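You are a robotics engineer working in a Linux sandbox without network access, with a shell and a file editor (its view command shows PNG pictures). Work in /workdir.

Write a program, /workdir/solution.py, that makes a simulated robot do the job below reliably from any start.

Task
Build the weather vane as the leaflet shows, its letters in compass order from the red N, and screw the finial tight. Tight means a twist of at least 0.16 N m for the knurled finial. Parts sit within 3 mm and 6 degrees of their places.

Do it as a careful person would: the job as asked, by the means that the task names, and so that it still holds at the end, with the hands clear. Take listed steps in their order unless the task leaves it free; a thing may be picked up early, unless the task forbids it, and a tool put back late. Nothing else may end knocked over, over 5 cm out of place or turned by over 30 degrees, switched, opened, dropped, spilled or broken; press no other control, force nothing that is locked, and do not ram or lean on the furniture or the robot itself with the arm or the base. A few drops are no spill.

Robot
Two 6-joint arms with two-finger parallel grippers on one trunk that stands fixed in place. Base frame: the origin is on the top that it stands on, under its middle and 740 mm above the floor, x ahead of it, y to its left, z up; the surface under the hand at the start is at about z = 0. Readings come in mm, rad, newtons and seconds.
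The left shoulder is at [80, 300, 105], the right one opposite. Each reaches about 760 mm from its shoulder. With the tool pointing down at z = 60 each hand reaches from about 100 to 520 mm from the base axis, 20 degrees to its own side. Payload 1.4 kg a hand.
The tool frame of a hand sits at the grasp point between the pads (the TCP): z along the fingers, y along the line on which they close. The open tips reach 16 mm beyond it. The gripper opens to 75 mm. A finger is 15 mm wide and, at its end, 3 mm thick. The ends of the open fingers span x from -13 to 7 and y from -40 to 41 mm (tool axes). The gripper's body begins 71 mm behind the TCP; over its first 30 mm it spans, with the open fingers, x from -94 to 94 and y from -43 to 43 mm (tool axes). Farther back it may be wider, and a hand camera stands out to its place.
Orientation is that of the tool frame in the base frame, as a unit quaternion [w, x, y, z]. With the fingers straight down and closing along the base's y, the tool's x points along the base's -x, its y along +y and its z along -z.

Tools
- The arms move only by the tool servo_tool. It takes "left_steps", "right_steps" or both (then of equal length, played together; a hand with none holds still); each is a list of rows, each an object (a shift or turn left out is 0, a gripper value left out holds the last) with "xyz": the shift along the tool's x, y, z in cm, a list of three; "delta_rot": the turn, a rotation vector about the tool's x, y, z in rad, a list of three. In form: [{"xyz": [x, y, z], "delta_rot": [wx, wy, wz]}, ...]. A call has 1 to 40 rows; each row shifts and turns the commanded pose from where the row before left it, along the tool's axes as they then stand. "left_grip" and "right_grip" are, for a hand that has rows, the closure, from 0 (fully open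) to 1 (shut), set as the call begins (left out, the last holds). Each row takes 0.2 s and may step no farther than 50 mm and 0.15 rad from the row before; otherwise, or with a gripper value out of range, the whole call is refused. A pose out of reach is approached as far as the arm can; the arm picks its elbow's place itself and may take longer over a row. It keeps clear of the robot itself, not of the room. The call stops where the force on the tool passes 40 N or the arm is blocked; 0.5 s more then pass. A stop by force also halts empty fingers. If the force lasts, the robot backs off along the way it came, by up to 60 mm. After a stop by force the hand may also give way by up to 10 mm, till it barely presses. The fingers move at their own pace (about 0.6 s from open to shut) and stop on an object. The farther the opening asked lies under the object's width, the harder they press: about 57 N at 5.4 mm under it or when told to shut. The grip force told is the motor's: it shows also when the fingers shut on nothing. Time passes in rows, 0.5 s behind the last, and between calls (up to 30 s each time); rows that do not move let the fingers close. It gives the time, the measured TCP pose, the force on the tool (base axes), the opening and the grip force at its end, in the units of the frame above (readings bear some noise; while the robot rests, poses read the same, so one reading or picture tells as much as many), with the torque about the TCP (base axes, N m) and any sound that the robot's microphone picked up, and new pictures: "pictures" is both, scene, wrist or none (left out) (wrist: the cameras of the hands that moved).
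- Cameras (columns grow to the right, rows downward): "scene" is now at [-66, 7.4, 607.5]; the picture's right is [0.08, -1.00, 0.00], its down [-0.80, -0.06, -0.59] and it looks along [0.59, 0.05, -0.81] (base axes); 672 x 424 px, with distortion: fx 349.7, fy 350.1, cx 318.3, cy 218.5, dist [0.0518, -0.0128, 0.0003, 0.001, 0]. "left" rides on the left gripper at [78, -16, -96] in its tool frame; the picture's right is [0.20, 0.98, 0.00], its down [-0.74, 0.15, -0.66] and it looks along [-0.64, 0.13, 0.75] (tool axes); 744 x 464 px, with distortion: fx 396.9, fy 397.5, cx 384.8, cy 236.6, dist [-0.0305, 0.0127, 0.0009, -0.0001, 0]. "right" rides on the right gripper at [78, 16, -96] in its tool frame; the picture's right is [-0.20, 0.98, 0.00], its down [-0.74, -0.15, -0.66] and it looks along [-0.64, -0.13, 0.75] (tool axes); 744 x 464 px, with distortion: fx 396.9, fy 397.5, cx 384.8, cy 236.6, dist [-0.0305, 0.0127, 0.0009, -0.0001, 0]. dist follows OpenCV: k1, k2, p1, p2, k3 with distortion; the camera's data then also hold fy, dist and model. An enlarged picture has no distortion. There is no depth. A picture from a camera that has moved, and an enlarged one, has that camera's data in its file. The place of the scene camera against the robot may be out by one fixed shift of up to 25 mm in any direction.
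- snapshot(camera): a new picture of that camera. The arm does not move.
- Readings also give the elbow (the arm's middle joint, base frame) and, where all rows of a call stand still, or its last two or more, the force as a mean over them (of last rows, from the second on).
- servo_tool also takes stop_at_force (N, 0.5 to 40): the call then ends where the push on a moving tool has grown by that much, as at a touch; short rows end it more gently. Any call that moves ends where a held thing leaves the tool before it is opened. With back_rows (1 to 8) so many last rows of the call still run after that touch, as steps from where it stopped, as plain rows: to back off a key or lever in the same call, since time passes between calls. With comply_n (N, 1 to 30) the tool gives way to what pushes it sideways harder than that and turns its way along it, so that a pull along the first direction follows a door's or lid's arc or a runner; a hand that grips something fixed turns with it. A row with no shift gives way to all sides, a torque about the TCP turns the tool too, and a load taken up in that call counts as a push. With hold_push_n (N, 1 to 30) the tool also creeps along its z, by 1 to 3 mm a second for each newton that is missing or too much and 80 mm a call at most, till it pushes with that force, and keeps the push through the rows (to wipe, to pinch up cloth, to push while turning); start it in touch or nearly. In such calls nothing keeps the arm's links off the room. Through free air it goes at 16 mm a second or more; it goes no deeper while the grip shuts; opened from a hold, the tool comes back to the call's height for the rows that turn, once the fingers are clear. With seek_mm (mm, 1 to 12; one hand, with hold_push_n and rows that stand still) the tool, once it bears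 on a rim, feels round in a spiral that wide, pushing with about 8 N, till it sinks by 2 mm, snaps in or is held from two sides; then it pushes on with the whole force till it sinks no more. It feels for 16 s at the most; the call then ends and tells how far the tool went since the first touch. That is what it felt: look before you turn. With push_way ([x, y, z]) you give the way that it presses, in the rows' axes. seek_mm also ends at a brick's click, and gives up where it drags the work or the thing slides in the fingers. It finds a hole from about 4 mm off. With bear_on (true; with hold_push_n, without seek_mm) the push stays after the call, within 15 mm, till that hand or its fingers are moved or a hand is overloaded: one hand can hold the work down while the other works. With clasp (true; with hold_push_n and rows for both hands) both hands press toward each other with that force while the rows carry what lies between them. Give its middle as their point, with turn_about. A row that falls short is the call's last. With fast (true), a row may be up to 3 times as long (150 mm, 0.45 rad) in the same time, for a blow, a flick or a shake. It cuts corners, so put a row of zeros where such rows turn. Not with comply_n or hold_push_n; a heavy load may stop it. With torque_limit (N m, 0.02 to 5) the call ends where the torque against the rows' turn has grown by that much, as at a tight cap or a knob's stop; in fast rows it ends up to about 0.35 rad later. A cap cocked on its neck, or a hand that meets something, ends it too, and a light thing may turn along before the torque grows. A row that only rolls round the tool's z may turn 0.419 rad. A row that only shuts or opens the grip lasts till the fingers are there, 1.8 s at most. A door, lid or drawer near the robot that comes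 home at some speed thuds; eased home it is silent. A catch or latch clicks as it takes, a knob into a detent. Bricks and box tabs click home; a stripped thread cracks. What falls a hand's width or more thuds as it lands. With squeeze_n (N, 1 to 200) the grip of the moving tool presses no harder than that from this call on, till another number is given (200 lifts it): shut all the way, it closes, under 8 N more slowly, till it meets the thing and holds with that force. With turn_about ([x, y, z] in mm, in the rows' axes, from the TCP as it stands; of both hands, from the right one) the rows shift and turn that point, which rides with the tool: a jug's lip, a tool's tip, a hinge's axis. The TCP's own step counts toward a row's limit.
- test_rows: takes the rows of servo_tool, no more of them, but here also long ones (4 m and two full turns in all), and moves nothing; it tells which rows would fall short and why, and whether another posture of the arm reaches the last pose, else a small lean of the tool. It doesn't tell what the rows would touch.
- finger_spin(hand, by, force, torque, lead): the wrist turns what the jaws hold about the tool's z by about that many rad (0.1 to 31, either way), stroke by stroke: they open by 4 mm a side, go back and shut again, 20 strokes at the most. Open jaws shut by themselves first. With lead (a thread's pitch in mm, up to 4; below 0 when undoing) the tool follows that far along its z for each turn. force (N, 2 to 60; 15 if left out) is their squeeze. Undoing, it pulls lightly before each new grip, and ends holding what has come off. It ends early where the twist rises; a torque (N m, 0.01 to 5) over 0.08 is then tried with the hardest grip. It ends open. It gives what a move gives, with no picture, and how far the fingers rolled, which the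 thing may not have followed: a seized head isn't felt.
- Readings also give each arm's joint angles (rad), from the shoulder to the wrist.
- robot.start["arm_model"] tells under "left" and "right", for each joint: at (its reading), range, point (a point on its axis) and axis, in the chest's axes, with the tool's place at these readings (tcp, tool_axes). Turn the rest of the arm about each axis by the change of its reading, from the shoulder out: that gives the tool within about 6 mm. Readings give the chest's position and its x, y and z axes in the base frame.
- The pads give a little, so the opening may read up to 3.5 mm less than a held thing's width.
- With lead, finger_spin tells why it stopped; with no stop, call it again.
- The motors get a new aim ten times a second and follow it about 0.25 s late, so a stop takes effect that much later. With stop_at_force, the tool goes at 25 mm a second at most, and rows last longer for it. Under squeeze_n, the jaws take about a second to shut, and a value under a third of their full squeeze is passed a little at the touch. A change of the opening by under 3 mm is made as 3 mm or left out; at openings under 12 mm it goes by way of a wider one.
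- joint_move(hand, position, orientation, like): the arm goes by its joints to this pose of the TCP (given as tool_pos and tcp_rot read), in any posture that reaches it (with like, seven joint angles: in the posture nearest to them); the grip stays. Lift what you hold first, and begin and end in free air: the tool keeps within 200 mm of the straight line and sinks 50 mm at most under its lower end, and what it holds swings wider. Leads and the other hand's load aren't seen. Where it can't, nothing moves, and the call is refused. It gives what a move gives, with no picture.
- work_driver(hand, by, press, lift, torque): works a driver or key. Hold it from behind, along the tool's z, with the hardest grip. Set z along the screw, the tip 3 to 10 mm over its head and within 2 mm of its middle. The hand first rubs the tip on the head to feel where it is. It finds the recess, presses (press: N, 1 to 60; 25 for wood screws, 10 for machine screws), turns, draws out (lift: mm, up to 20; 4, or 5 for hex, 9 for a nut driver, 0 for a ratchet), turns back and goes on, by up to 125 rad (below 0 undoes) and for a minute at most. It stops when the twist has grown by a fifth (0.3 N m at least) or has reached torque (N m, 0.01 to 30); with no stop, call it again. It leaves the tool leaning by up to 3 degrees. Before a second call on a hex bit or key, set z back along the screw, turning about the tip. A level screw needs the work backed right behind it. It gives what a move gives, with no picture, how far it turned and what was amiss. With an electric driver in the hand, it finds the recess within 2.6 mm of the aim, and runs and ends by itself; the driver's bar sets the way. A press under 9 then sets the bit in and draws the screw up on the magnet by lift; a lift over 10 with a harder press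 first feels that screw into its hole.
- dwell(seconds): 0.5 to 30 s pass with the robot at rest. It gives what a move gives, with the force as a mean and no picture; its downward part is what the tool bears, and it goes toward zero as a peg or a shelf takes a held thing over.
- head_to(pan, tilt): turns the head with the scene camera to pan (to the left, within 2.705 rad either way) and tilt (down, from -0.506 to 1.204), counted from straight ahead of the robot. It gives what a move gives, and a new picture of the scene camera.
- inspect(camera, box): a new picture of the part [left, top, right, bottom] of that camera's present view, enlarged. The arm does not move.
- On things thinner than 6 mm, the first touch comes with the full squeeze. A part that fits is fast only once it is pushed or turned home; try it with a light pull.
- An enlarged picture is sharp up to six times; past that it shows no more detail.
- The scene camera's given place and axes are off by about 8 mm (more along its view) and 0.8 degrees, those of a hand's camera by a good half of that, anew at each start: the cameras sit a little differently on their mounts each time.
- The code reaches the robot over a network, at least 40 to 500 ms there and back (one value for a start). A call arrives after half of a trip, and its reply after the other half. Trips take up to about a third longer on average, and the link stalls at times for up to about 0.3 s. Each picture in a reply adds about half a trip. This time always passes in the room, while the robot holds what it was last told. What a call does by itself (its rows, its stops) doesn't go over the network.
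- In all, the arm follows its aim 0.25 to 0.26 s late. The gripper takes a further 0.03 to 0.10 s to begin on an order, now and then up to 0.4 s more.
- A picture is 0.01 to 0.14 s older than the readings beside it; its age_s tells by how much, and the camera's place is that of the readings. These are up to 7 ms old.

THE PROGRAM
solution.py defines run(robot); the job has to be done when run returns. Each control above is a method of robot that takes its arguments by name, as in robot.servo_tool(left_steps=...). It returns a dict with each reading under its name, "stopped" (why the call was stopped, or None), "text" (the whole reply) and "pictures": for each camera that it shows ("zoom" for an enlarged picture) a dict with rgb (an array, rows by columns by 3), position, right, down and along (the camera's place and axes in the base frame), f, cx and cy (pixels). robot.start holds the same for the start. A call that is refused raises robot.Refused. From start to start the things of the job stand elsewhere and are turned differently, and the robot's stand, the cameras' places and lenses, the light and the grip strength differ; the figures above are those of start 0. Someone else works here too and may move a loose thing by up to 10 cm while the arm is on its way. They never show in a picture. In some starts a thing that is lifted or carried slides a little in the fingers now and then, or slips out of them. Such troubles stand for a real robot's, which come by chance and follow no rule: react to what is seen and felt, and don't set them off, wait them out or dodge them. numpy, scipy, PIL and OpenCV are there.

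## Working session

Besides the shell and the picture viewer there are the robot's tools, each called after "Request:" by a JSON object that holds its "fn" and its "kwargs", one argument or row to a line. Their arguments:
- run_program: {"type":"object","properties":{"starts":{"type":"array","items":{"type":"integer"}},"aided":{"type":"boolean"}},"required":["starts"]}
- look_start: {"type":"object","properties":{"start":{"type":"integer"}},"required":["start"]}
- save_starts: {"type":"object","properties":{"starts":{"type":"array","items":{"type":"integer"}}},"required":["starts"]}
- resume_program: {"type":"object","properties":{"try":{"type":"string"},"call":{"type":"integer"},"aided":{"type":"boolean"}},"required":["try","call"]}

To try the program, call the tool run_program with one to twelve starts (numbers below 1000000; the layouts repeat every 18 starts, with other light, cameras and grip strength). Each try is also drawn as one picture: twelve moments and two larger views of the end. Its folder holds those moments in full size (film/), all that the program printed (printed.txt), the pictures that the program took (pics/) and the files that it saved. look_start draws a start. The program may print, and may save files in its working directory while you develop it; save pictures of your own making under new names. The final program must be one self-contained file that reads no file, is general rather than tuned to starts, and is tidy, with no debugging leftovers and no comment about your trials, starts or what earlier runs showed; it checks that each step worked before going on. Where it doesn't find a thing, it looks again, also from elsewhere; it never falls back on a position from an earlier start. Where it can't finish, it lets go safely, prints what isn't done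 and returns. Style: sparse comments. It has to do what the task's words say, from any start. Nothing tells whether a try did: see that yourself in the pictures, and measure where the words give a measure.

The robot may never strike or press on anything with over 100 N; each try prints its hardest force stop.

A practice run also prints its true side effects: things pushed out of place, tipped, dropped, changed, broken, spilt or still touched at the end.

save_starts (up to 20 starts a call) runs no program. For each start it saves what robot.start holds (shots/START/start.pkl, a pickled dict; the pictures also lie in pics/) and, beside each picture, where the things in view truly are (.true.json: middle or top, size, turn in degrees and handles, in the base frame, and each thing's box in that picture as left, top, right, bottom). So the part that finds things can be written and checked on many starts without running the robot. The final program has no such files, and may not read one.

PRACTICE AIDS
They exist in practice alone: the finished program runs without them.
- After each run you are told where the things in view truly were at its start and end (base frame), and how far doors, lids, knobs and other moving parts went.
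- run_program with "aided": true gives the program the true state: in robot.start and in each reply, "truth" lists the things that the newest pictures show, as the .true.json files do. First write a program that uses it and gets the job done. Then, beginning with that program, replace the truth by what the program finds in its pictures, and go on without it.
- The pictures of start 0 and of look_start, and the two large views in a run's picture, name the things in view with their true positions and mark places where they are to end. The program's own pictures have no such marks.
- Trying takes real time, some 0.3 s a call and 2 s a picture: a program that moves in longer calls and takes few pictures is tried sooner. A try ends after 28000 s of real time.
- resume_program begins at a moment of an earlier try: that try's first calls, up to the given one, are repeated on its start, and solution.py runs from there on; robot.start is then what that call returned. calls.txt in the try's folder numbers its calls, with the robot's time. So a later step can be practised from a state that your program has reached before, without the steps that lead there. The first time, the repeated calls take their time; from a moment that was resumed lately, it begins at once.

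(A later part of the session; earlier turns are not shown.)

```bash
sed -n 930,1420p /tmp/final.py
```

```text
class Trouble(Exception):
    """A step did not work out."""


class Stopped(Trouble):
    """A move ended early."""


STILL = [{'xyz': [0, 0, 0]}]
FRICTION = vec(9, 20, 22, 23, 15, 13) / 1000
SIDE_STEP = vec(10, 12, 14, 20, 20, 20) / 1000
FIX_SPREAD, BIAS_SPREAD = vec(3, 3, 3, 0.012, 0.012, 0.012), np.r_[vec(0.7, 0.9, 0.9, 2.6, 1.6, 2.2) * DEG, 3, 3, 3]
OPEN = 75.0
LINKS = [Solid([lathe([(r, -r), (r, length + r * 0.8)], 10)], step=200) for r, length in ((50, UPPER), (50, FORE), (42, WRIST), (45, 55))]


def camera_pose(picture):
    U, _, V = np.linalg.svd(np.c_[picture['right'], picture['down'], picture['along']])
    return pose(picture['position'], U @ V)


def frame_along(a, b):
    z = unit(b - a)
    x = unit(np.cross(z, (0.3, 0.5, 0.81)))
    return pose(a, np.c_[x, np.cross(z, x), z])


class Arm:
    """One arm. Postures given to it are true ones; it allows for its own reading error and for joint friction."""

    def __init__(self, rig, hand):
        self.rig, self.hand = rig, hand
        self.frame = Frame(pose())
        self.fingers = [Frame(pose(), self.frame, solid=FINGERS[s]) for s in (1, -1)]
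        self.body = Frame(pose(), self.frame, solid=BODIES[hand])
        self.links = [Frame(pose(), solid=s) for s in LINKS]
        self.fixes, self.bias, self.base = [], np.zeros(6), BASE[hand]
        self.mishaps, self.held, self.width, self.fumbles = [], None, 0.0, 0
        self.lag, self.way = {1: FRICTION.copy(), -1: -FRICTION}, np.zeros(6)
        self.update()
        self.home = self.order = self.read
        self.mount = Frame(inv(fk(self, self.read)) @ camera_pose(rig.robot.start['pictures'][hand]), self.frame)

    def other(self):
        return next(arm for arm in self.rig.arms.values() if arm is not self)

    def update(self):
        reply, hand, s = self.rig.reply, self.hand, SIDE[self.hand]
        a = reply[hand + '_joint angles']
        T = fk(self, vec(-s * a[0], a[1], a[3], a[4], -s * (a[5] - PI / 2), -s * a[6]))
        self.read = ik(self, pose(self.base - BASE[hand] + reply[hand + '_tool_pos'], T[:3, :3]))
        self.opening = float(reply[hand + '_gripper_width'])
        self.q = self.read + self.error(self.read)
        shoulder, elbow, wrist, H, self.frame.T = arm_points(self, self.q)
        self.frame.expect(self.frame.T, None)
        for finger, side in zip(self.fingers, (1, -1)):
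            finger.T = pose((0, side * self.opening / 2, 0))
        joints = [shoulder, elbow, wrist, H[:3, 3], apply(H, (-55, 0, 0))]
        for link, a, b in zip(self.links, joints, joints[1:]):
            link.T = frame_along(a, b)

    def error(self, q):
        """True minus read joint angles: a bias, and what it left over at the nearest postures where the truth was seen."""
        if not self.fixes:
            return np.zeros_like(q)
        at, true = map(np.array, zip(*self.fixes))
        w = 1 / (((q[..., None, :] - at) ** 2).sum(-1) + 1e-3) ** 2
        rest = w @ offset(fk(self, at + self.bias), true) / (w.sum(-1, keepdims=True) + 1)
        T = fk(self, q + self.bias)
        return ik(self, pose(T[..., :3, 3] + rest[..., :3], Rot.from_rotvec(rest[..., 3:]).as_matrix() @ T[..., :3, :3])) - q

    def plausible(self):
        """Whether the fitted pose of the hand is near enough to its readings, plain or corrected."""
        guesses = (self.as_read(self.read), (28, 11 * DEG)), (fk(self, self.read + self.bias), (20, 7 * DEG))
        return any(max(np.divide(apart(T, self.frame.T), bounds)) < 1 for T, bounds in guesses)

    def learn(self):
        """Takes the fitted pose of the hand as the true one."""
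        if not self.plausible():
            self.update()
            raise Trouble(f'the {self.hand} hand seems too far from its readings')
        self.calibrate([fix for fix in self.fixes if norm(fix[0] - self.read) > 0.3] + [(self.read, self.frame.T)])

    def calibrate(self, fixes):
        """Fits the joints' bias and the base's place to readings with their true poses; at the home posture the two nearly cancel."""
        def slopes(q):
            return offset(fk(self, q), fk(self, q + 1e-4 * np.eye(6))).T / 1e-4

        shift = np.c_[-slopes(self.home)[:3], np.eye(3)]
        A = np.vstack([(np.c_[slopes(q), np.zeros((6, 3))] + np.vstack([shift, 0 * shift])) / FIX_SPREAD[:, None] for q, _ in fixes])
        misses = np.concatenate([offset(self.as_read(q), T) / FIX_SPREAD for q, T in fixes])
        found = np.linalg.solve(A.T @ A + np.diag(BIAS_SPREAD ** -2), A.T @ misses)
        self.fixes, self.bias, self.base = fixes, found[:6], BASE[self.hand] + shift @ found
        self.update()

    def as_read(self, q):
        return shifted(fk(self, q), BASE[self.hand] - self.base)

    def margin(self, Q):
        return joint_margin(Q - self.bias)

    def orders(self, path, speed):
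        """Joint orders, one a row, that lead through the true postures of path."""
        path = np.array(path)
        path = np.vstack([self.read, path - self.error(path - self.error(path))])
        dense = np.vstack([path[:1]] + [joint_line(a, b, 3.0)[1:] for a, b in zip(path, path[1:])])
        T = fk(self, dense)
        steps = np.maximum(np.linalg.norm(np.diff(T[:, :3, 3], axis=0), axis=1), 230 * np.linalg.norm(np.diff(dense, axis=0), axis=1))
        along = np.r_[0, np.cumsum(steps + 1e-6)]
        n = int(along[-1] / (0.2 * speed) * 1.2) + 2
        pace = np.minimum(np.minimum(np.arange(1, n + 1) / 2, np.arange(n, 0, -1) / 3.5), 1)
        at = np.r_[0, np.cumsum(pace)] / pace.sum() * along[-1]
        Q = np.array([np.interp(at, along, column) for column in dense.T]).T
        out, mark = [], Q[0]
        for k in range(1, n + 1):
            ahead = Q[min(n, k + 1)] - mark
            moving = abs(ahead) > 0.003
            self.way = np.where(moving, np.sign(ahead), self.way)
            mark = np.where(moving, Q[k], mark)
            out.append(Q[k] + np.where(self.way > 0, self.lag[1], np.where(self.way < 0, self.lag[-1], 0)))
        return out, Q

    def rows(self, orders):
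        """Rows that take the commanded pose through joint orders, within the limits of a row, each with the order it ends at."""
        rows = []
        for start, end in zip([self.order, *orders], orders):
            for count in itertools.count(2):
                Q = np.linspace(start, end, count)
                T = fk(self, Q)
                if np.max([np.divide(apart(A, B), (48, 0.145)) for A, B in zip(T, T[1:])]) <= 1:
                    break
            rows += [({'xyz': (d[:3, 3] / 10).round(9).tolist(), 'delta_rot': rotvec(d[:3, :3]).round(9).tolist()}, q)
                     for d, q in zip(inv(T[:-1]) @ T[1:], Q[1:])]
        return rows

    def send(self, orders, **options):
        rows = self.rows(in_range(orders))
        for k in range(0, len(rows), 40):
            steps, ends = zip(*rows[k:k + 40])
            try:
                reply = self.rig.call('servo_tool', **{self.hand + '_steps': list(steps)}, **options)
                why = reply['stopped'] or 'out of reach' in reply['text'] and 'it is out of reach'
            except self.rig.robot.Refused as refusal:
                why = str(refusal)
            self.order = ends[-1]
            if why or abs(self.order - self.read).max() > 0.17:
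                if 'torque_limit' in options:
                    self.rig.call('servo_tool', **{self.hand + '_steps': STILL}, **self.jaws(self.width + 2 * PLAY))
                self.way = np.zeros(6)
                if not self.sync(in_range(self.read)) and why:
                    self.order = in_range(self.read)
                raise Stopped(f'the {self.hand} arm did not get where it was sent: {why or "it was held back"}')

    def follow(self, path, speed=160.0, learn=0.0, **options):
        """With learn, so much of how far the joints then trail their orders is taken for friction from now on."""
        self.rig.aim = self, path[-1]
        orders, Q = self.orders(path, speed)
        self.send(orders, **options)
        sure = abs(Q - Q[-1]).max(0) > 0.006
        behind = abs(self.order - self.read).max()
        if learn and behind > 0.07:
            self.way = np.zeros(6)
            self.sync(in_range(self.read))
            if behind > 0.09:
                raise Stopped(f'the {self.hand} arm has met something')
        for way, lag in self.lag.items():
            lag += learn * np.clip(self.order - self.read - lag, -0.015, 0.015) * (sure & (self.way == way))
            lag[:] = way * np.clip(way * lag, -0.012, 0.045)

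    def line(self, *poses):
        """Postures along straight lines from where the hand is through poses."""
        poses = (self.frame.T,) + poses
        steps = [between(A, B, int(max(np.divide(apart(A, B), (8, 0.04)))) + 1)[1:] for A, B in zip(poses, poses[1:])]
        return ik(self, np.concatenate(steps))

    def come(self, T, way_in, speed=45.0):
        """Arrives at T along the vector way_in, after a side step that gives each joint's friction a known sense."""
        path = ik(self, between(shifted(T, -way_in), T, 4))
        moves = path[-1] - path[0]
        sense = np.where(abs(moves) > 0.003, np.sign(moves), vec(1, 1, 1, -1, 1, 1))
        self.follow([path[0] - sense * np.maximum(0, SIDE_STEP - abs(moves)), *path], speed, learn=1.0)

    def go_on(self, T):
        """Carries the last move on to T, with the joints' friction as it stands."""
        self.send(self.order + np.linspace(0, 1, 4)[1:, None] * (ik(self, T) - self.q))

    def shake_to(self, T, force):
        """Rocks each joint through its friction about a pose, so that a part that bears on a chamfer can follow it."""
        change = ik(self, T) - self.q
        middle, half = (self.lag[1] + self.lag[-1]) / 2, (self.lag[1] - self.lag[-1]) / 2
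        swings = np.sin(np.arange(1, 19)[:, None] * vec(0.7, 0.9, 1.1, 0.8, 1.0, 0.6)) * 1.3 * self.way
        self.way = np.where(change > 0, 1, -1)
        self.send(self.read + change + middle + half * np.vstack([force * swings.clip(-1, 1), self.way]))

    def sync(self, order):
        """Makes the commanded pose a known one, if the robot will; rows alone let it drift."""
        T = self.as_read(order)
        x, y, z, w = Rot.from_matrix(T[:3, :3]).as_quat().tolist()
        try:
            self.rig.call('joint_move', hand=self.hand, position=T[:3, 3].tolist(), orientation=[w, x, y, z],
                          like=[float(a) for a in self.rig.reply[self.hand + '_joint angles']])
        except self.rig.robot.Refused:
            return False
        self.order = order
        return True

    def take(self, part, T, width):
        part.T, part.parent, self.held, self.width, self.fumbles = T, self.frame, part, width, 0

    def shut_past(self, width):
        return self.opening < 0.96 * width - 3.5

    def shyness(self, T):
        """A cost for tool poses like those at which something has gone wrong."""
        cost = np.zeros(T.shape[:-2])
        for M in self.mishaps:
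            cost += 4 * np.exp(-((T[..., :3, :3] - M[:3, :3]) ** 2).sum((-1, -2)) / 0.3 - ((T[..., :3, 3] - M[:3, 3]) ** 2).sum(-1) / 70 ** 2)
        return cost

    def load(self):
        return None if self.held is None else np.c_[apply(self.held.T, self.held.kind.balls[:, :3]), self.held.kind.balls[:, 3]]

    def balls(self, Q=None):
        centres, radii = arm_balls(self, self.q[None] if Q is None else Q)
        return np.c_[centres.reshape(-1, 3), np.tile(radii, len(centres))]

    def jaws(self, opening, squeeze=200.0):
        return {} if opening is None else {self.hand + '_grip': float(np.clip(1 - opening / OPEN, 0, 1)), 'squeeze_n': squeeze}

    def grip(self, opening, squeeze=200.0):
        self.send([self.order] * (1 if opening else 3), **self.jaws(opening, squeeze))


class Rig:
    """The robot's arms and cameras."""

    def __init__(self, robot):
        self.robot, self.reply = robot, robot.start
        self.arms = {hand: Arm(self, hand) for hand in SIDE}
        self.aim = self.arms['left'], self.arms['left'].q
        self.lenses = {name: dict(robot.start['pictures'][name]) for name in ('scene', 'left', 'right')}
        self.head = Frame(camera_pose(self.lenses['scene']))
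        self.scene = Frame(pose(), self.head)

    def call(self, tool, **arguments):
        reply = getattr(self.robot, tool)(**arguments)
        if 'left_tool_pos' in reply:
            self.reply = reply
            for arm in self.arms.values():
                arm.update()
        return reply

    def turn_head(self, pan, tilt):
        self.head.T = camera_pose(self.call('head_to', pan=pan, tilt=tilt)['pictures']['scene'])

    def frame_of(self, camera):
        return self.scene if camera == 'scene' else self.arms[camera].mount

    def pixels(self, camera, P):
        """Where points of the world fall in a camera's plain picture."""
        lens, C = self.lenses[camera], apply(inv(self.frame_of(camera).world()), P)
        x = C[..., :2] / np.maximum(C[..., 2:], 10.0)
        r2 = np.minimum((x * x).sum(-1, keepdims=True), 2.0)
        return x * (1 + lens['dist'][0] * r2 + lens['dist'][1] * r2 ** 2) * lens['f'] + (lens['cx'], lens['cy'])

    def size(self, camera):
        return vec(*self.lenses[camera]['rgb'].shape[1::-1])

    def enlarge(self, camera, middle, half):
        """The view of a box about a pixel, at least half pixels wide and high to either side."""
        size = self.size(camera)
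        half = size * np.clip((half / size).max(), 1 / 12, 0.5)
        middle = np.clip(middle, half, size - half)
        picture = self.call('inspect', camera=camera, box=[int(round(x)) for x in (*(middle - half), *(middle + half))])['pictures']['zoom']
        blockers = []
        for hand, arm in self.arms.items():
            blockers += [(f, 1.0) for f in arm.fingers] if hand == camera else [(f, 2.0) for f in arm.fingers + [arm.body] + arm.links]
        return View(picture['rgb'], picture['f'], (picture['cx'], picture['cy']), self.frame_of(camera), blockers)

    def look(self, camera, P, spare):
        """The view that just takes in points, with some mm to spare."""
        u = np.clip(self.pixels(camera, P), 0, self.size(camera))
        distance = np.linalg.norm(P - self.frame_of(camera).world()[:3, 3], axis=1).min()
        return self.enlarge(camera, (u.min(0) + u.max(0)) / 2, np.ptp(u, axis=0) / 2 + spare / distance * self.lenses[camera]['f'])


# ---------------------------------------------------------------- finding things

FLAT = (15, 15, 0.7, 0.4, 0.4, 15)
LOOSE = (15, 15, 5, 20, 20, 20)
WIDE_REACHES = (6, 4.5, 3, 2, 1.4, 1.0)


class Thing(Frame):
    def __init__(self, kind, T):
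        super().__init__(T, solid=kind.solid)
        self.kind, self.quality, self.clearings, self.shoves = kind, 0.0, 0, 0
        self.checked = self.disturbed = False

    def balls(self):
        return np.c_[apply(self.world(), self.kind.balls[:, :3]), self.kind.balls[:, 3]]

    def middle(self):
        return apply(self.world(), self.solid.centre)

    def leans(self):
        up = self.world()[2, :3]
        if self.kind in ROUND:
            return min(abs(math.acos(up[2] * 0.99999) - math.acos(R[2, 2] * 0.99999)) for R in self.kind.rests) > 0.2
        return min(norm(up - R[2]) for R in self.kind.rests) > 0.3

    def attach(self, parent):
        self.T, self.parent = self.world() if parent is None else inv(parent.world()) @ self.world(), parent
        self.expect(self.T, None)


def resting(kind, R, place):
    """The pose with attitude R that touches the table and has its middle over a place."""
    P = kind.solid.points @ R.T
    return pose(np.r_[(place - R @ kind.solid.centre)[:2], -P[:, 2].min()], R)


def stitch(views, f=1000.0):
    """One view from several enlargements of the same camera."""
    low = np.min([-v.centre / v.f for v in views], 0) * f
    size = (np.max([(v.size - 1 - v.centre) / v.f for v in views], 0) * f - low).astype(int)
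    rgb = np.zeros((size[1], size[0], 3), np.uint8)
    for v in views:
        k = f / v.f
        cv2.warpAffine(v.rgb, np.c_[k * np.eye(2), -k * v.centre - low], tuple(size), rgb, cv2.INTER_LINEAR, cv2.BORDER_TRANSPARENT)
    return View(rgb, f, -low, views[0].frame, views[0].blockers)


class Sight:
    """A view of the table, with its pixels sorted by their colour against the table's."""

    def __init__(self, view, wall):
        self.view, self.plain, self.tried, self.edges = view, {}, {}, {}
        log = np.log(view.smooth + 8)
        small = cv2.resize(log, None, fx=1 / 8, fy=1 / 8, interpolation=cv2.INTER_AREA)
        y, x = np.indices(small.shape[:2]) * 8.0 + 3.5
        T = view.frame.world()
        rays = np.dstack([(np.dstack([x, y]) - view.centre) / view.f, np.ones_like(x)]) @ T[:3, :3].T
        P = T[:3, 3] - rays * T[2, 3] / np.minimum(rays[..., 2:], -0.01)
        x, y = P[..., 0], abs(P[..., 1])
        table = (x > 40) & (x < wall + 25) & (y < 590) & (np.hypot(x, y) > 88) & ((x > 102) | (y < 192))
        pixels = small[table] if table.any() else small.reshape(-1, 3)
        level = np.median(pixels[pixels.sum(1) >= np.percentile(pixels.sum(1), 40)], 0) + 0 * small
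        for tolerance in (0.2, 0.12, 0.08, 0.06):
            d = small - level
            bare = ((abs(d.mean(2)) < tolerance) & (np.ptp(d, axis=2) < 0.6 * tolerance) & table).astype(np.float32)
            level = (cv2.GaussianBlur(bare[..., None] * small, (0, 0), 9) + 0.003 * level) / (cv2.GaussianBlur(bare, (0, 0), 9)[..., None] + 0.003)
        sides = P[ndimage.binary_opening(bare > 0, iterations=2), 1]
        self.corners = vec(0, -560), vec(wall - 25, 560)
        if len(sides):
            table &= (P[..., 1] > sides.min() - 10) & (P[..., 1] < sides.max() + 10)
            self.corners[0][1], self.corners[1][1] = sides.min() + 40, sides.max() - 40
        size = log.shape[1::-1]
        r, g, b = np.moveaxis(log - cv2.resize(level.astype(np.float32), size), 2, 0)
        light, red, yellow = (r + g) / 2, r - g, g - b
        warm = red - 0.15 * yellow
        self.table = cv2.resize(table.astype(np.uint8), size) & (view.rgb.max(2) > 0)
        for frame, _ in view.blockers:
            for C in [apply(inv(T) @ frame.world(), piece.points) for piece in frame.solid.pieces]:
                if C[:, 2].min() > 5:
                    cv2.fillConvexPoly(self.table, cv2.convexHull(view.pixels(C).astype(np.int32)), 0)
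        self.colours = {'dark': (light < -0.85) & (abs(red) < 0.3) & (yellow < 0.9), 'green': (light < -0.5) & (red < -0.07),
                        'red': red > 0.8, 'copper': (warm > 0.32) & (red < 0.85), 'brass': (yellow > 0.55) & (warm < 0.11) & (red > 0.08) & (light > -1.3),
                        'wood': (yellow > 0.18) & (abs(warm - 0.2) < 0.09) & (light > -1.4),
                        'steel': (yellow + 0.3 * light < -0.065) & (light > -1.1) & (abs(red) < 0.13)}

    def mask(self, balls, spare=1.5):
        out = np.zeros(self.table.shape, np.uint8)
        C = apply(inv(self.view.frame.world()), balls[:, :3])
        for u, z, r in zip(self.view.pixels(C), C[:, 2], balls[:, 3]):
            if z > 2 * r and abs(u).max() < 1e4:
                cv2.circle(out, (int(u[0]), int(u[1])), int((r + spare) / z * self.view.f) + 1, 1, -1)
        return out > 0

    def free(self, colour, known, hidden):
        """Where a colour shows that known things don't explain; from some sides copper looks like wood."""
        def masked(things, spare):
            return self.mask(np.vstack([hidden] + [t.balls() for t in things]), spare)

        paint = self.colours[colour] | (self.colours['wood'] & ~masked(known, 4) if colour == 'copper' else False)
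        return paint & (self.table > 0) & ~masked([t for t in known if t.kind.colour != 'wood'], 1.5)

    def silhouettes(self, colour):
        """A view that shows only where a colour is."""
        if colour not in self.plain:
            mask = cv2.medianBlur(self.colours[colour].astype(np.uint8) * 200, 7)
            self.plain[colour] = View(np.dstack([mask] * 3), self.view.f, self.view.centre, self.view.frame, self.view.blockers, 0.0)
        return self.plain[colour]

    def mm(self, u):
        return norm(self.view.on_level(u, 15) - self.view.frame.world()[:3, 3]) / self.view.f

    def seeds(self, free, blur, count):
        """The middles of the largest patches in a mask."""
        mm = 4 * self.mm(self.view.size / 2)
        small = cv2.resize(free.astype(np.float32), None, fx=0.25, fy=0.25, interpolation=cv2.INTER_AREA)
        density = cv2.GaussianBlur(small, (0, 0), blur / mm) - cv2.GaussianBlur(small, (0, 0), 3 * blur / mm)
        peaks = np.argwhere((density >= ndimage.maximum_filter(density, int(2.5 * blur / mm) | 1)) & (density > 0.05))
        return [p[::-1] * 4.0 + 1.5 for p in sorted(peaks, key=lambda p: -density[tuple(p)])[:count]]

    def fill(self, thing, others=()):
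        """The share of a thing's visible body that has its colour."""
        P, eye = apply(thing.world(), core_of(thing.kind)), self.view.frame.world()[:3, 3]
        seen = self.view.inside(self.view.project(P))
        for other in list(others) + [f for f, _ in self.view.blockers]:
            O = inv(other.world())
            seen &= ~other.solid.hides(apply(O, eye), apply(O, P), grow=0.5)
        u = self.view.project(P[seen]).round().astype(int)
        colours = [thing.kind.colour] + ['wood'] * (thing.kind is FISH)
        return float(np.any([self.colours[c][u[:, 1], u[:, 0]] for c in colours], 0).mean()) if len(u) else 0.0

    def guesses(self, kind, seed, free, attitudes):
        """The poses near a seed, one for each of the best attitudes, whose body lies on its colour and outline on edges."""
        view, mm, size = self.view, self.mm(seed), kind.solid.radius
        yaws = np.arange(0, 2 * PI, min(0.26, 8 / size))
        poses = []
        for R in attitudes:
            T = resting(kind, R, np.zeros(3))
            place = view.on_level(seed, apply(T, kind.solid.centre)[2]) * (1, 1, 0)
            upright = abs(R[2, 2]) > 0.999
            poses.append(pose(place, rz(yaws[yaws < (kind.period if upright else 2 * PI)])) @ T)
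        poses, counts = np.concatenate(poses), [len(turned) for turned in poses]
        scale = max(1, round(max(1.3, size / 45) / mm))
        reach = int(min(0.75 * size, 60) / mm / scale) + 2
        paint = cv2.resize(free.astype(np.float32), None, fx=1 / scale, fy=1 / scale, interpolation=cv2.INTER_AREA)
        cells = ((view.project(apply(poses, core_of(kind))) + 0.5) / scale).astype(int)

        def painted(cells, d, paint):
            x = np.clip(cells[..., :1] + d, 0, paint.shape[1] - 1)
            y = np.clip(cells[..., 1:] + d, 0, paint.shape[0] - 1)
            return paint[y[..., None], x[..., None, :]].mean(-3)

        d = np.arange(-reach, reach + 1)
        soft = cv2.GaussianBlur(paint, (0, 0), 1.2)
        rough = np.concatenate([painted(cells[k:k + 200], d[::3], soft).max((1, 2)) for k in range(0, len(cells), 200)])
        found = []
        ends = np.cumsum([0] + counts)
        for k in {*np.argsort(-rough)[:60], *(a + rough[a:b].argmax() for a, b in zip(ends, ends[1:]))}:
            thing = Thing(kind, poses[k])
            outline = Outline(view, thing, most=140)
            if len(outline.P) > 10:
                around = ((outline.u + outline.normal * (1.5 / mm + 1.5 * scale))[outline.rim] + 0.5) / scale
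                score = (outline.scores(scale, reach) / outline.weight.sum() + 0.35 * painted(cells[k], d, paint)
                         - 0.35 * painted(around.astype(int), d, paint))
                y, x = np.unravel_index(score.argmax(), score.shape)
                middle = thing.middle()
                shift = view.on_level(view.project(middle) + vec(d[x], d[y]) * scale, middle[2]) - middle
                found.append((score.max(), shifted(poses[k], shift)))
        return [T for _, T in sorted(found, key=lambda f: -f[0])]

    def judge(self, thing, others, sigma, reaches=WIDE_REACHES, search=0.0):
        """Fits a thing to the view and rates the result."""
        falls = thing.kind.leans and others is not None
        near = [o for o in others or [] if o is not thing]
        if falls:
            settle(thing, self.view.frame.world()[:3, 3], near)
        pivot = Frame(pose(thing.middle()), sigma=sigma)
        thing.attach(pivot)
        if thing.kind.colour in ('wood', 'green'):
            Fit([self.silhouettes(thing.kind.colour)], [thing], reaches=reaches[:-1], most=160, others=near)
            reaches = reaches[-2:]
        fit = Fit([self.view], [thing], search, reaches, 160, others=near)
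        thing.attach(None)
        if falls:
            settle(thing, self.view.frame.world()[:3, 3], near)
            fit = Fit([self.view], [thing], reaches=reaches[-2:], most=160, others=near, loose={thing: (3, 3, 0.2, 0.5, 0.5, 2)})
        thing.quality = self.quality(fit.outlines[0], near)
        return thing

    def edges_of(self, thing):
        key = thing.kind, thing.world().tobytes()
        if key not in self.edges:
            self.edges[key] = Outline(self.view, thing, most=2000).u
        return self.edges[key]

    def quality(self, outline, others):
        """How well a thing is borne out by edges that no other thing accounts for, and by its colour."""
        known = cKDTree(np.vstack([np.zeros((1, 2))] + [self.edges_of(other) for other in others]))
        outline.weight = outline.weight * np.where(known.query(outline.u)[0] * outline.mm > 2, 1, 0.01)
        framed = self.view.inside(self.view.project(apply(outline.body.world(), core_of(outline.body.kind)))).mean()
        shown = framed * outline.weight.sum() / max(outline.whole, 1.0)
        return outline.support() * min(1.0, 0.6 + 0.65 * self.fill(outline.body, others)) * min(1.0, 0.4 + 1.5 * shown)

    def rate(self, thing, free, others):
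        """A thing's quality, less for colour that it leaves unexplained and for leaning on nothing."""
```

```bash
sed -n 1420,1790p /tmp/final.py
```

```text
        """A thing's quality, less for colour that it leaves unexplained and for leaning on nothing."""
        u, mm = self.view.project(thing.middle()), self.mm(self.view.project(thing.middle()))
        r = (thing.solid.radius + 40) / mm
        low, high = np.clip(u - r, 0, self.view.size - 2).astype(int), np.clip(u + r, 2, self.view.size).astype(int)
        paint = free[low[1]:high[1], low[0]:high[0]]
        shape = np.ones(paint.shape, np.uint8)
        for piece in thing.solid.pieces:
            cv2.fillConvexPoly(shape, cv2.convexHull((self.view.project(apply(thing.world(), piece.points)) - low).round().astype(np.int32)), 0)
        away = np.minimum(cv2.distanceTransform(shape, cv2.DIST_L2, 3), 1e3) * mm
        spill = 6 if thing.kind.colour == 'steel' else 3
        rating = thing.quality * (0.55 + 0.45 * paint[away < spill].sum() / (paint[away < 26].sum() + 1))
        if thing.leans():
            balls = thing.balls()
            gap = min([ball_gaps(balls[None, :, :3], balls[:, 3], o.balls()).min() for o in others] + [FAR])
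            steep = max(0.0, abs(thing.T[2, 0]) - 0.35) * (thing.kind in (CUP, FISH, *LETTERS))
            rating -= (0.02 if gap < 8 else 0.15) + 0.6 * steep
        on_table = (thing.middle()[:2] == np.clip(thing.middle()[:2], *self.corners)).all()
        return rating if on_table and paint[away < 2].sum() > 0.2 * (away < 0.5).sum() else 0.0

    def best(self, kind, seed, free, others, leaning):
        """Ratings and poses for a thing of a kind near a seed, the likeliest first."""
        attitudes, sigma = (kind.leans, LOOSE) if leaning else (kind.rests, FLAT if kind not in (FISH, CUP) else (15, 15, 1.5, 3, 3, 15))
        things = [self.judge(Thing(kind, T), others, sigma) for T in self.guesses(kind, seed, free, attitudes)[:12 if leaning else 6]]
        found = sorted([(self.rate(t, free, others), t) for t in things], key=lambda f: -f[0])
        rng = np.random.default_rng(0)
        for k in range(16 if leaning and found and found[0][0] > 0.3 else 0):
            start = found[k % 2 % len(found)][1]
            thing = self.judge(Thing(kind, turning(rot(rng.normal(0, 0.2, 3)), start.middle()) @ start.T), others, sigma)
            found = sorted(found + [(self.rate(thing, free, others), thing)], key=lambda f: -f[0])
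        return found

    def hunt(self, kinds, known, hidden, leaning, least, ghosts=()):
        """Looks for things of one colour among the patches that no known thing explains; ghosts are finds that proved false."""
        kinds, found = list(kinds), []
        while kinds:
            free = self.free(kinds[0].colour, known + found, hidden)
            options = []
            for seed in self.seeds(free, 8.0, 2 * len(kinds) + 3):
                near = [t for t in known + found if norm(self.view.project(t.middle()) - seed) * self.mm(seed) < t.solid.radius + 140]
                for key in [(kind, way, *(seed // 8), len(near)) for kind in dict.fromkeys(kinds) for way in {False, leaning}]:
                    if key not in self.tried:
                        self.tried[key] = self.best(key[0], seed, free, near, key[1])[:1]
                    for _, thing in self.tried[key]:
                        doubts = sum(g.kind is thing.kind and norm(g.middle() - thing.middle()) < 35 for g in ghosts)
                        options.append((self.rate(thing, free, near) - 0.1 * doubts, thing))
            rating, thing = max(options, key=lambda o: o[0], default=(0, None))
            if rating < least:
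                break
            thing.quality = rating
            found.append(thing)
            kinds.remove(thing.kind)
        return found


def settle(thing, eye, others):
    """Slides a thing along the line of sight till it lies on the table or on other things."""
    away = unit(thing.middle() - eye)
    P = apply(thing.T, thing.solid.P[::5])
    slide = -P[:, 2].min() / away[2]
    near = [(inv(o.world()), piece) for o in others if o.kind.colour in ('wood', 'green') for piece in o.solid.pieces
            if norm(apply(o.world(), piece.centre) - thing.middle()) < piece.radius + thing.solid.radius]
    for back in np.arange(0, 50, 2.0):
        if all(piece.depth(apply(T, P + (slide - back) * away)).min() > -1.0 for T, piece in near):
            thing.T = shifted(thing.T, (slide - back) * away)
            return


def core_of(kind):
    """Some points spread through the body of a kind."""
    balls = kind.balls[kind.balls[:, 2] < 60]
    return balls[np.linspace(0, len(balls) - 1, min(len(balls), 40)).astype(int), :3]


def find_wall(view):
    """How far ahead the table ends."""
    x, y = grid(np.arange(560, 1000, 4.0), np.linspace(-420, -60, 13))
    u = np.clip(view.project(np.c_[x, y, 0 * x]), 0, view.size - 1).astype(int)
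    level = np.median(view.smooth[u[:, 1], u[:, 0], 2].reshape(-1, 13), 1)
    return float(x[::13][np.argmax(level[:-3] - level[3:]) + 1])


def find_leaflet(view, wall):
    found = []
    for x, y, yaw in zip(*grid(wall - vec(200, 260), np.arange(-450, 560, 80), np.arange(-15, 16, 3) * DEG)):
        thing = Thing(LEAFLET, pose((x, y, 0), rz(yaw)))
        outline = Outline(view, thing, most=150, self_hiding=False)
        if len(outline.P) > 10:
            score = outline.scores(2, 12)
            j, i = np.unravel_index(score.argmax(), score.shape)
            middle = thing.middle()
            thing.T = shifted(thing.T, view.on_level(view.project(middle) + vec(i - 12, j - 12) * 2, middle[2]) - middle)
            found.append((score.max(), thing))
    best = [t for _, t in sorted(found, key=lambda f: -f[0])[:8]]
    for thing in best:
        thing.expect(thing.T, (30, 30, 2, 0.3, 2, 8))
        thing.quality = Fit([view], [thing], reaches=(14, 10, 7, 5, 3), most=200).support()
        thing.expect(thing.T, None)
    return max(best, key=lambda t: t.quality)


def letters_in(sight, T, kinds):
    """The letters that stand in the sockets of a rack at pose T."""
    options = [(sight.judge(Thing(kind, T @ pose(seat, ry(0.04))), None, (4, 4, 1, 2, 2, 3), WIDE_REACHES[2:], 7), k)
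               for kind in kinds for k, seat in enumerate(RACK_SEATS)]
    found = {}
    for thing, k in sorted(options, key=lambda o: -o[0].quality):
        if thing.quality > 0.42 and k not in found and all(t.kind is not thing.kind for t in found.values()):
            found[k] = thing
    return list(found.values())


def find_racks(sight, known, hidden, kinds):
    """Both racks, and the letters in the one that holds them."""
    cell = 4.0
    x, y = np.mgrid[0:800:cell, -600:600:cell]
    u = sight.view.project(np.dstack([x, y, 0 * x + 8])).astype(np.float32)
    wood = cv2.remap((sight.colours['wood'] * sight.table * ~sight.mask(hidden)).astype(np.float32), u[..., 0], u[..., 1], cv2.INTER_LINEAR)
    yaws, spots = np.arange(0, 180, 2) * DEG, np.dstack([*np.mgrid[-36:37, -36:37] * cell, np.zeros((73, 73))])
    boards = [np.clip((vec(54, 129, 9) - abs(spots @ rz(yaw))).min(2) / cell, 0, 1) for yaw in yaws]
    cover = np.array([cv2.filter2D(wood, -1, board / board.sum(), borderType=cv2.BORDER_CONSTANT) for board in boards])
    found = []
    for _ in range(2):
        k, i, j = np.unravel_index(cover.argmax(), cover.shape)
        if cover[k, i, j] > 0.5:
            racks = [sight.judge(Thing(CUP_RACK, pose((x[i, j], y[i, j], 0), rz(yaws[k] + turn))), known, FLAT) for turn in (0, PI)]
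            letters, rack = max(((letters_in(sight, r.T, kinds), r) for r in racks), key=lambda o: sum(t.quality for t in o[0]) + o[1].quality)
            found += [sight.judge(Thing(LETTER_RACK, rack.T), letters, FLAT) if letters else rack] + letters
        cover[:, np.hypot(x - x[i, j], y - y[i, j]) < 100] = 0
    return found


def calibrate_scene(view, things, search):
    """Corrects the scene camera by the arms' base plates and by things that stand flat on the table."""
    plates = [Frame(pose(BASE[hand]), sigma=(30, 30, 0.1, 0.1, 0.1, 2), solid=BASE_PLATE) for hand in SIDE]
    for plate_frame in plates:
        Fit([view], [plate_frame], search, (3, 2, 1.5))
    for thing in things:
        thing.expect(pose(thing.T[:3, 3] * (1, 1, 0), rz(heading(thing.T[:3, 0]))), (40, 40, 0.3, 0.1, 0.1, 10))
    view.frame.expect(pose(), (15, 15, 15, 1, 1, 1))
    for slack in (8, 2, 0.5):
        for plate_frame in plates:
            plate_frame.expect(plate_frame.mean, (slack, slack, 0.1, 0.1, 0.1, slack / 4))
        Fit([view], plates + things, reaches=(slack / 3 + 2, 1.5), most=200)
    for frame in things + [view.frame]:
        frame.expect(frame.T, None)


# ---------------------------------------------------------------- what is known about the table

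PARK = {hand: vec(1.75 * s, 0.1, 1.15, 1.35, 0, 0) for hand, s in SIDE.items()}
BASES = np.vstack([POLE[:2]] + [beads(BASE[hand] + (0, s * y, 0), BASE[hand] + (0, s * y, z), r)
                                for hand, s in SIDE.items() for y, z, r in ((-70, 1, 48), (0, 110, 56))])
STANDING_KINDS = HUB3, HUB4, LONG_SLEEVE, BRASS_SLEEVE, LETTER_RACK, CUP_RACK
FAMILIES = [HUB4, LONG_SLEEVE, LONG_SLEEVE], [FISH], [FINIAL, BRASS_SLEEVE, *LETTERS[1:]], LETTERS[:1], [HUB3, CUP, CUP, CUP]
SHIFTING, PLANTED, SLIDING = (2, 2, 0.01, 0.01, 0.01, 0.01), (0.4, 0.4, 0.01, 0.01, 0.01, 0.01), (3, 3, 0.01, 0.01, 0.01, 2)
SEATED, PEGGED = (0.3, 0.3, 0.4, 1, 1, 4), (0.3, 0.3, 0.4, 1, 1, 2)
SOCKET, SAG = pose((SOCKET_R, 0, HUB_HEIGHT)), pose((0.2, 0, 0.4), ry(2.3 * DEG))


class Bench:
    def __init__(self, rig):
        self.rig, self.things, self.foot, self.wall, self.sight = rig, [], Thing(FOOT, pose()), 700.0, None
        self.ghosts = []

    def on(self, host):
        return sorted((t for t in self.things if t.parent is host), key=lambda t: t.T[2, 3])

    def obstacles(self, arm, without=(), alone=False, extra=()):
        """What an arm has to keep clear of; alone takes the other arm to be out of the way."""
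        other = arm.other()
        big = [POLE, beads(BASE[other.hand], BASE[other.hand] + 130 * EZ, 25)] + [other.balls()] * (not alone)
        big += [beads(self.foot.T[:3, 3], apply(self.foot.T, MAST_TOP * EZ), 25)] * (not arm.fixes)
        return Obstacles(np.vstack([t.balls() for t in self.things if t not in without and not (t is arm.held and t.parent)] + list(extra)), np.vstack(big), self.wall)

    def fitted(self):
        return [t for t in self.things if t is not self.foot and self.foot in t.chain()]

    def seat_of(self, kind):
        """Where the next part of a kind sits on the foot, apart from its turn about the mast."""
        if kind not in STACK:
            return pose(SEATS[STACK.index(HUB3 if kind is CUP else HUB4)] * EZ) @ SOCKET
        return pose(SEATS[STACK.index(kind, min(2, len(self.on(self.foot))) * (kind is LONG_SLEEVE))] * EZ)

    def swept(self, kinds, to_come=False):
        """Balls that cover wherever parts of some kinds may swing to on the vane: the fitted ones, or also those to come."""
        kinds = set(kinds) if to_come else set(kinds) & {t.kind for t in self.fitted()}
        rings = {(round(norm(P[:2]) / 7) * 7, round(P[2] / 7) * 7) for kind in kinds for P in apply(self.seat_of(kind), kind.balls[:, :3])}
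        return [np.c_[ring(r, z, r // 2 + 3) + self.foot.T[:3, 3], np.full(r // 2 + 3, 6)] for r, z in rings]

    def table_view(self):
        rig = self.rig
        u = np.clip(rig.pixels('scene', np.array([(x, y, 0) for x in (50, 730) for y in (-560, 560)])), 0, rig.size('scene'))
        low, high = u.min(0), u.max(0)
        half = rig.size('scene') / 2 * rig.lenses['scene']['f'] / 1100
        counts = np.ceil((high - low - 12) / (2 * half - 12)).astype(int)
        return stitch([rig.enlarge('scene', vec(x, y), half) for x, y in zip(*grid(*map(np.linspace, low + half, high - half, counts)))])

    def missing(self, kinds):
        kinds = list(kinds)
        for thing in self.things:
            if thing.kind in kinds:
                kinds.remove(thing.kind)
        return kinds

    def hunt(self, sight):
        for leaning, least in ((False, 0.66), (True, 0.45)):
            for kinds in FAMILIES:
                self.things += sight.hunt(self.missing(kinds), self.things, BASES, leaning, least, self.ghosts)

    def find_foot(self, sight):
        view, foot = sight.view, self.foot
        for seed in sight.seeds(sight.colours['green'] & (sight.table > 0) & ~sight.mask(self.leaflet_balls()), 30, 1):
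            foot.T = pose(view.on_level(seed, 12) * (1, 1, 0))
            Fit([sight.silhouettes('green')], [foot], search=25, reaches=WIDE_REACHES, loose={foot: (30, 30, 20, 1.2, 1.2, 1)})
            foot.quality = Fit([view], [foot], reaches=(2.5, 1.5, 1), loose={foot: (9, 9, 9, 1.2, 1.2, 1)}).support()

    def leaflet_balls(self):
        return np.vstack([BASES] + [t.balls() for t in self.things if t.kind is LEAFLET])

    def survey(self):
        whole = self.rig.enlarge('scene', vec(0, 0), self.rig.size('scene'))
        view = self.table_view()
        self.interpret(whole, view)

    def interpret(self, whole, view):
        """Finds everything on the table, and corrects the scene camera by it."""
        self.things = [self.foot]
        self.find_foot(Sight(view, 760))
        calibrate_scene(view, [self.foot], 45)
        self.wall = find_wall(whole)
        self.sight = Sight(view, self.wall)
        self.things.append(find_leaflet(whole, self.wall))
        self.things += find_racks(self.sight, self.things, BASES, LETTERS)
        self.hunt(self.sight)
        flat = [t for t in self.things if t is self.foot or t.kind in STANDING_KINDS and t.T[2, 2] > 0.999 and t.quality > 0.55]
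        pixels = {t: view.project(t.middle()) for t in self.things if t not in flat}
        calibrate_scene(view, flat, 4)
        for thing, u in pixels.items():
            thing.T = shifted(thing.T, view.on_level(u, thing.middle()[2]) - thing.middle())
        for thing in flat:
            thing.T = pose(thing.T[:3, 3] * (1, 1, 0), rz(heading(thing.T[:3, 0])))
        for thing in self.things:
            thing.checked = thing in flat or thing.kind in LETTERS

    def review(self):
        """Checks what is known against new pictures, forgets what has gone, and hunts for what is missing."""
        view, foot = self.table_view(), self.foot
        self.sight = sight = Sight(view, self.wall)
        if sight.fill(foot, self.things[1:]) < 0.8 or Fit([view], [foot], reaches=(2, 1.2), others=self.things, loose={foot: SHIFTING}).support() < 0.5:
            self.find_foot(sight)
            foot.T = pose(view.on_level(view.project(foot.T[:3, 3]), 0))
            Fit([view], [foot], reaches=(3, 2, 1.2), others=self.things, loose={foot: SHIFTING})
        close = self.rig.look('scene', apply(foot.T, np.vstack([ring(110, z, 8) for z in (80, 260)])), 10)
        for part in self.on(foot):
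            if part.kind in (HUB3, HUB4, FISH):
                self.find_turn(part, [close], PI)
        for rack in [t for t in self.things if t.kind.colour == 'wood']:
            self.plant(rack)
        for thing in [t for t in self.things[2:] if t.parent is None or isinstance(t.parent, Thing) and not t.checked]:
            others = [t for t in self.things if t is not thing and norm(t.middle() - thing.middle()) < 400]
            fit = Fit([close if thing.parent else view], [thing], 4, (2.5, 1.8, 1.2), 200, others=others, loose={thing: (2, 2, 0.5, 1, 1, 2)})
            shown = fit.seen() > 0.35 * fit.outlines[0].whole
            faults = sum([fit.support() < 0.42, fit.support() < 0.25, sight.fill(thing, others) < 0.25])
            if shown and faults > (thing.parent is not None):
                self.things.remove(thing)
            elif thing.parent:
                thing.checked = True
            elif shown:
                thing.disturbed = False
            fit.undo()
        if sum(t.kind.colour == 'wood' for t in self.things) < 2:
            self.things = [t for t in self.things if t.kind.colour != 'wood']
            self.things += find_racks(sight, self.things, BASES, self.missing(LETTERS))
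        for rack in [t for t in self.things if t.kind is LETTER_RACK]:
            self.things += letters_in(sight, rack.T, self.missing(LETTERS))
        self.hunt(sight)

    def socket_of(self, part):
        """The rack and the seat in it that a letter stands in, if it does."""
        racks = [t for t in self.things if t.kind is LETTER_RACK and part.kind in LETTERS and part.parent is None]
        return next(((rack, seat) for rack in racks for seat in RACK_SEATS if norm(apply(rack.T, seat) - part.T[:3, 3]) < 12), (None, None))

    def plant(self, stand):
        """Measures where the foot or a rack stands: a push or a pull may have moved it."""
        start, found, balls = stand.T, [], stand.balls()
        view = self.rig.look('scene', balls[balls[:, 2] < 15, :3], 36)
        for search in (0, 30):
            fit = Fit([view], [stand], search, (3, 2, 1.2, 0.8), 300, others=self.things, loose={stand: SHIFTING if stand is self.foot else SLIDING})
            found.append((fit.support() * (fit.seen() > 100), stand.T))
            fit.undo()
            if found[-1][0] > 0.7:
                break
        support, T = max(found, key=lambda f: f[0])
        if support > 0.55:
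            for letter in [t for t in self.things if self.socket_of(t)[0] is stand]:
                letter.T = T @ inv(start) @ letter.T
            stand.T = T

    def reseat(self):
        """Puts what is on the vane at its seat; a hub that is loaded on one side tips that way."""
        for part, seat in zip(self.on(self.foot), SEATS[:-1]):
            R, load = rz(heading(part.T[:3, 0])), np.zeros(3)
            for rider in self.on(part):
                at = heading(rider.T[:3, 3])
                rider.T = pose(R=rz(at - wrap(at, part.kind.period))) @ SOCKET @ SAG
                load += R @ rider.T[:3, 0]
            part.T = pose(seat * EZ, rot(1.5 * DEG * np.cross(EZ, load) / max(1.0, norm(load))) @ R)

    def mounted(self, part, riders=False):
        """A part of the vane with what bears it, and how far a fit may move each of them."""
        self.reseat()
        bodies = part.chain()
        bodies += [t for hub in bodies[-2:-1] for t in self.on(hub) if riders and t is not part]
        return bodies, {body: (PLANTED, SEATED, PEGGED)[len(body.chain()) - 1] for body in bodies}

    def find_turn(self, part, views, span):
        """Finds how a part, with what it carries, is turned on the mast; the views may be a little off."""
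        self.reseat()
        start, bodies = part.T, [part] + self.on(part)
        fixed = [t for t in [self.foot] + self.fitted() if t not in bodies]
        angles = np.arange(-span, span + 0.01, 0.04)
        scores = np.zeros(len(angles))
        for view in views:
            mm = norm(part.middle() - view.frame.world()[:3, 3]) / view.f
            scale, reach = max(1, round(0.9 / mm)), 2 if view.frame is self.rig.scene else 6
            red = np.log(view.smooth[..., 0] + 8) - np.log(view.smooth[..., 1] + 8) > 0.8
            round_parts = [Outline(view, t, fixed + bodies, 90) for t in fixed if t is self.foot or t.kind in ROUND]
            frame = sum(o.scores(scale, reach) for o in round_parts)
            for k, angle in enumerate(angles):
                part.T = start @ pose(R=rz(angle))
                outlines = [Outline(view, body, fixed + bodies, 90, body is part) for body in bodies]
                total = frame + sum(o.scores(scale, reach) for o in outlines)
                scores[k] += total.max() - frame.max() - 0.16 * sum(o.weight.sum() for o in outlines)
                for o in [o for o in outlines if o.body.kind.colour == 'red']:
                    u = np.clip(view.project(o.body.balls()[:, :3]), 0, view.size - 1).astype(int)
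                    scores[k] += 0.3 * o.weight.sum() * red[u[:, 1], u[:, 0]].mean()
            part.T = start
        best = angles[np.argmax(scores - 0.04 * np.ptp(scores) * abs(angles))]
        part.T = start @ pose(R=rz(best))


# ---------------------------------------------------------------- choosing grasps

PLAY, LEAD_PLAY, BRUSH, BACK, LIFT, HOVER, FIRST_STROKE = 5.5, 7.5, -1.2, 36.0, 40.0, 25.0, 75 * DEG
SHOVE, TABLE = 35.0, Frame(pose())


class Grasps:
    """Tool poses on a part, from families (pinched point, closing axes, width, depth in the fingers, step, cost)."""

    def __init__(self, kind, families, symmetries=(np.eye(4),)):
        poses, widths, costs = [], [], []
        P = kind.solid.P[::len(kind.solid.P) // 350 + 1]
        for point, axes, width, depth, step, cost in families:
            frames = np.array([np.c_[np.cross(y, z), y, z] for y in axes for z in [unit(np.cross(y, EX + 1e-6 * EZ))]])
            R = (frames[:, None, None] @ ry(np.arange(0, 360, step) * DEG)[:, None] @ rz(vec(0, PI))).reshape(-1, 3, 3)
            T = pose(point - R @ vec(-2, 0, depth), R)
            local = apply(inv(T), P)
            gaps = [hand_gaps(local, width + 2.4)[0] + 2] + [g for back in (0, 12, 25) for g in hand_gaps(local + (0, 0, back), width + 2 * PLAY)]
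            T = T[np.min(gaps, (0, 2)) > 2]
            poses.append(T)
            widths += [width] * len(T)
            costs += [cost] * len(T)
        self.T, self.width, self.cost, self.symmetries = np.concatenate(poses), np.array(widths), np.array(costs), np.array(symmetries)


def turns(n):
    return pose(R=rz(np.arange(n) * 2 * PI / n))


GRASPS = {}
```

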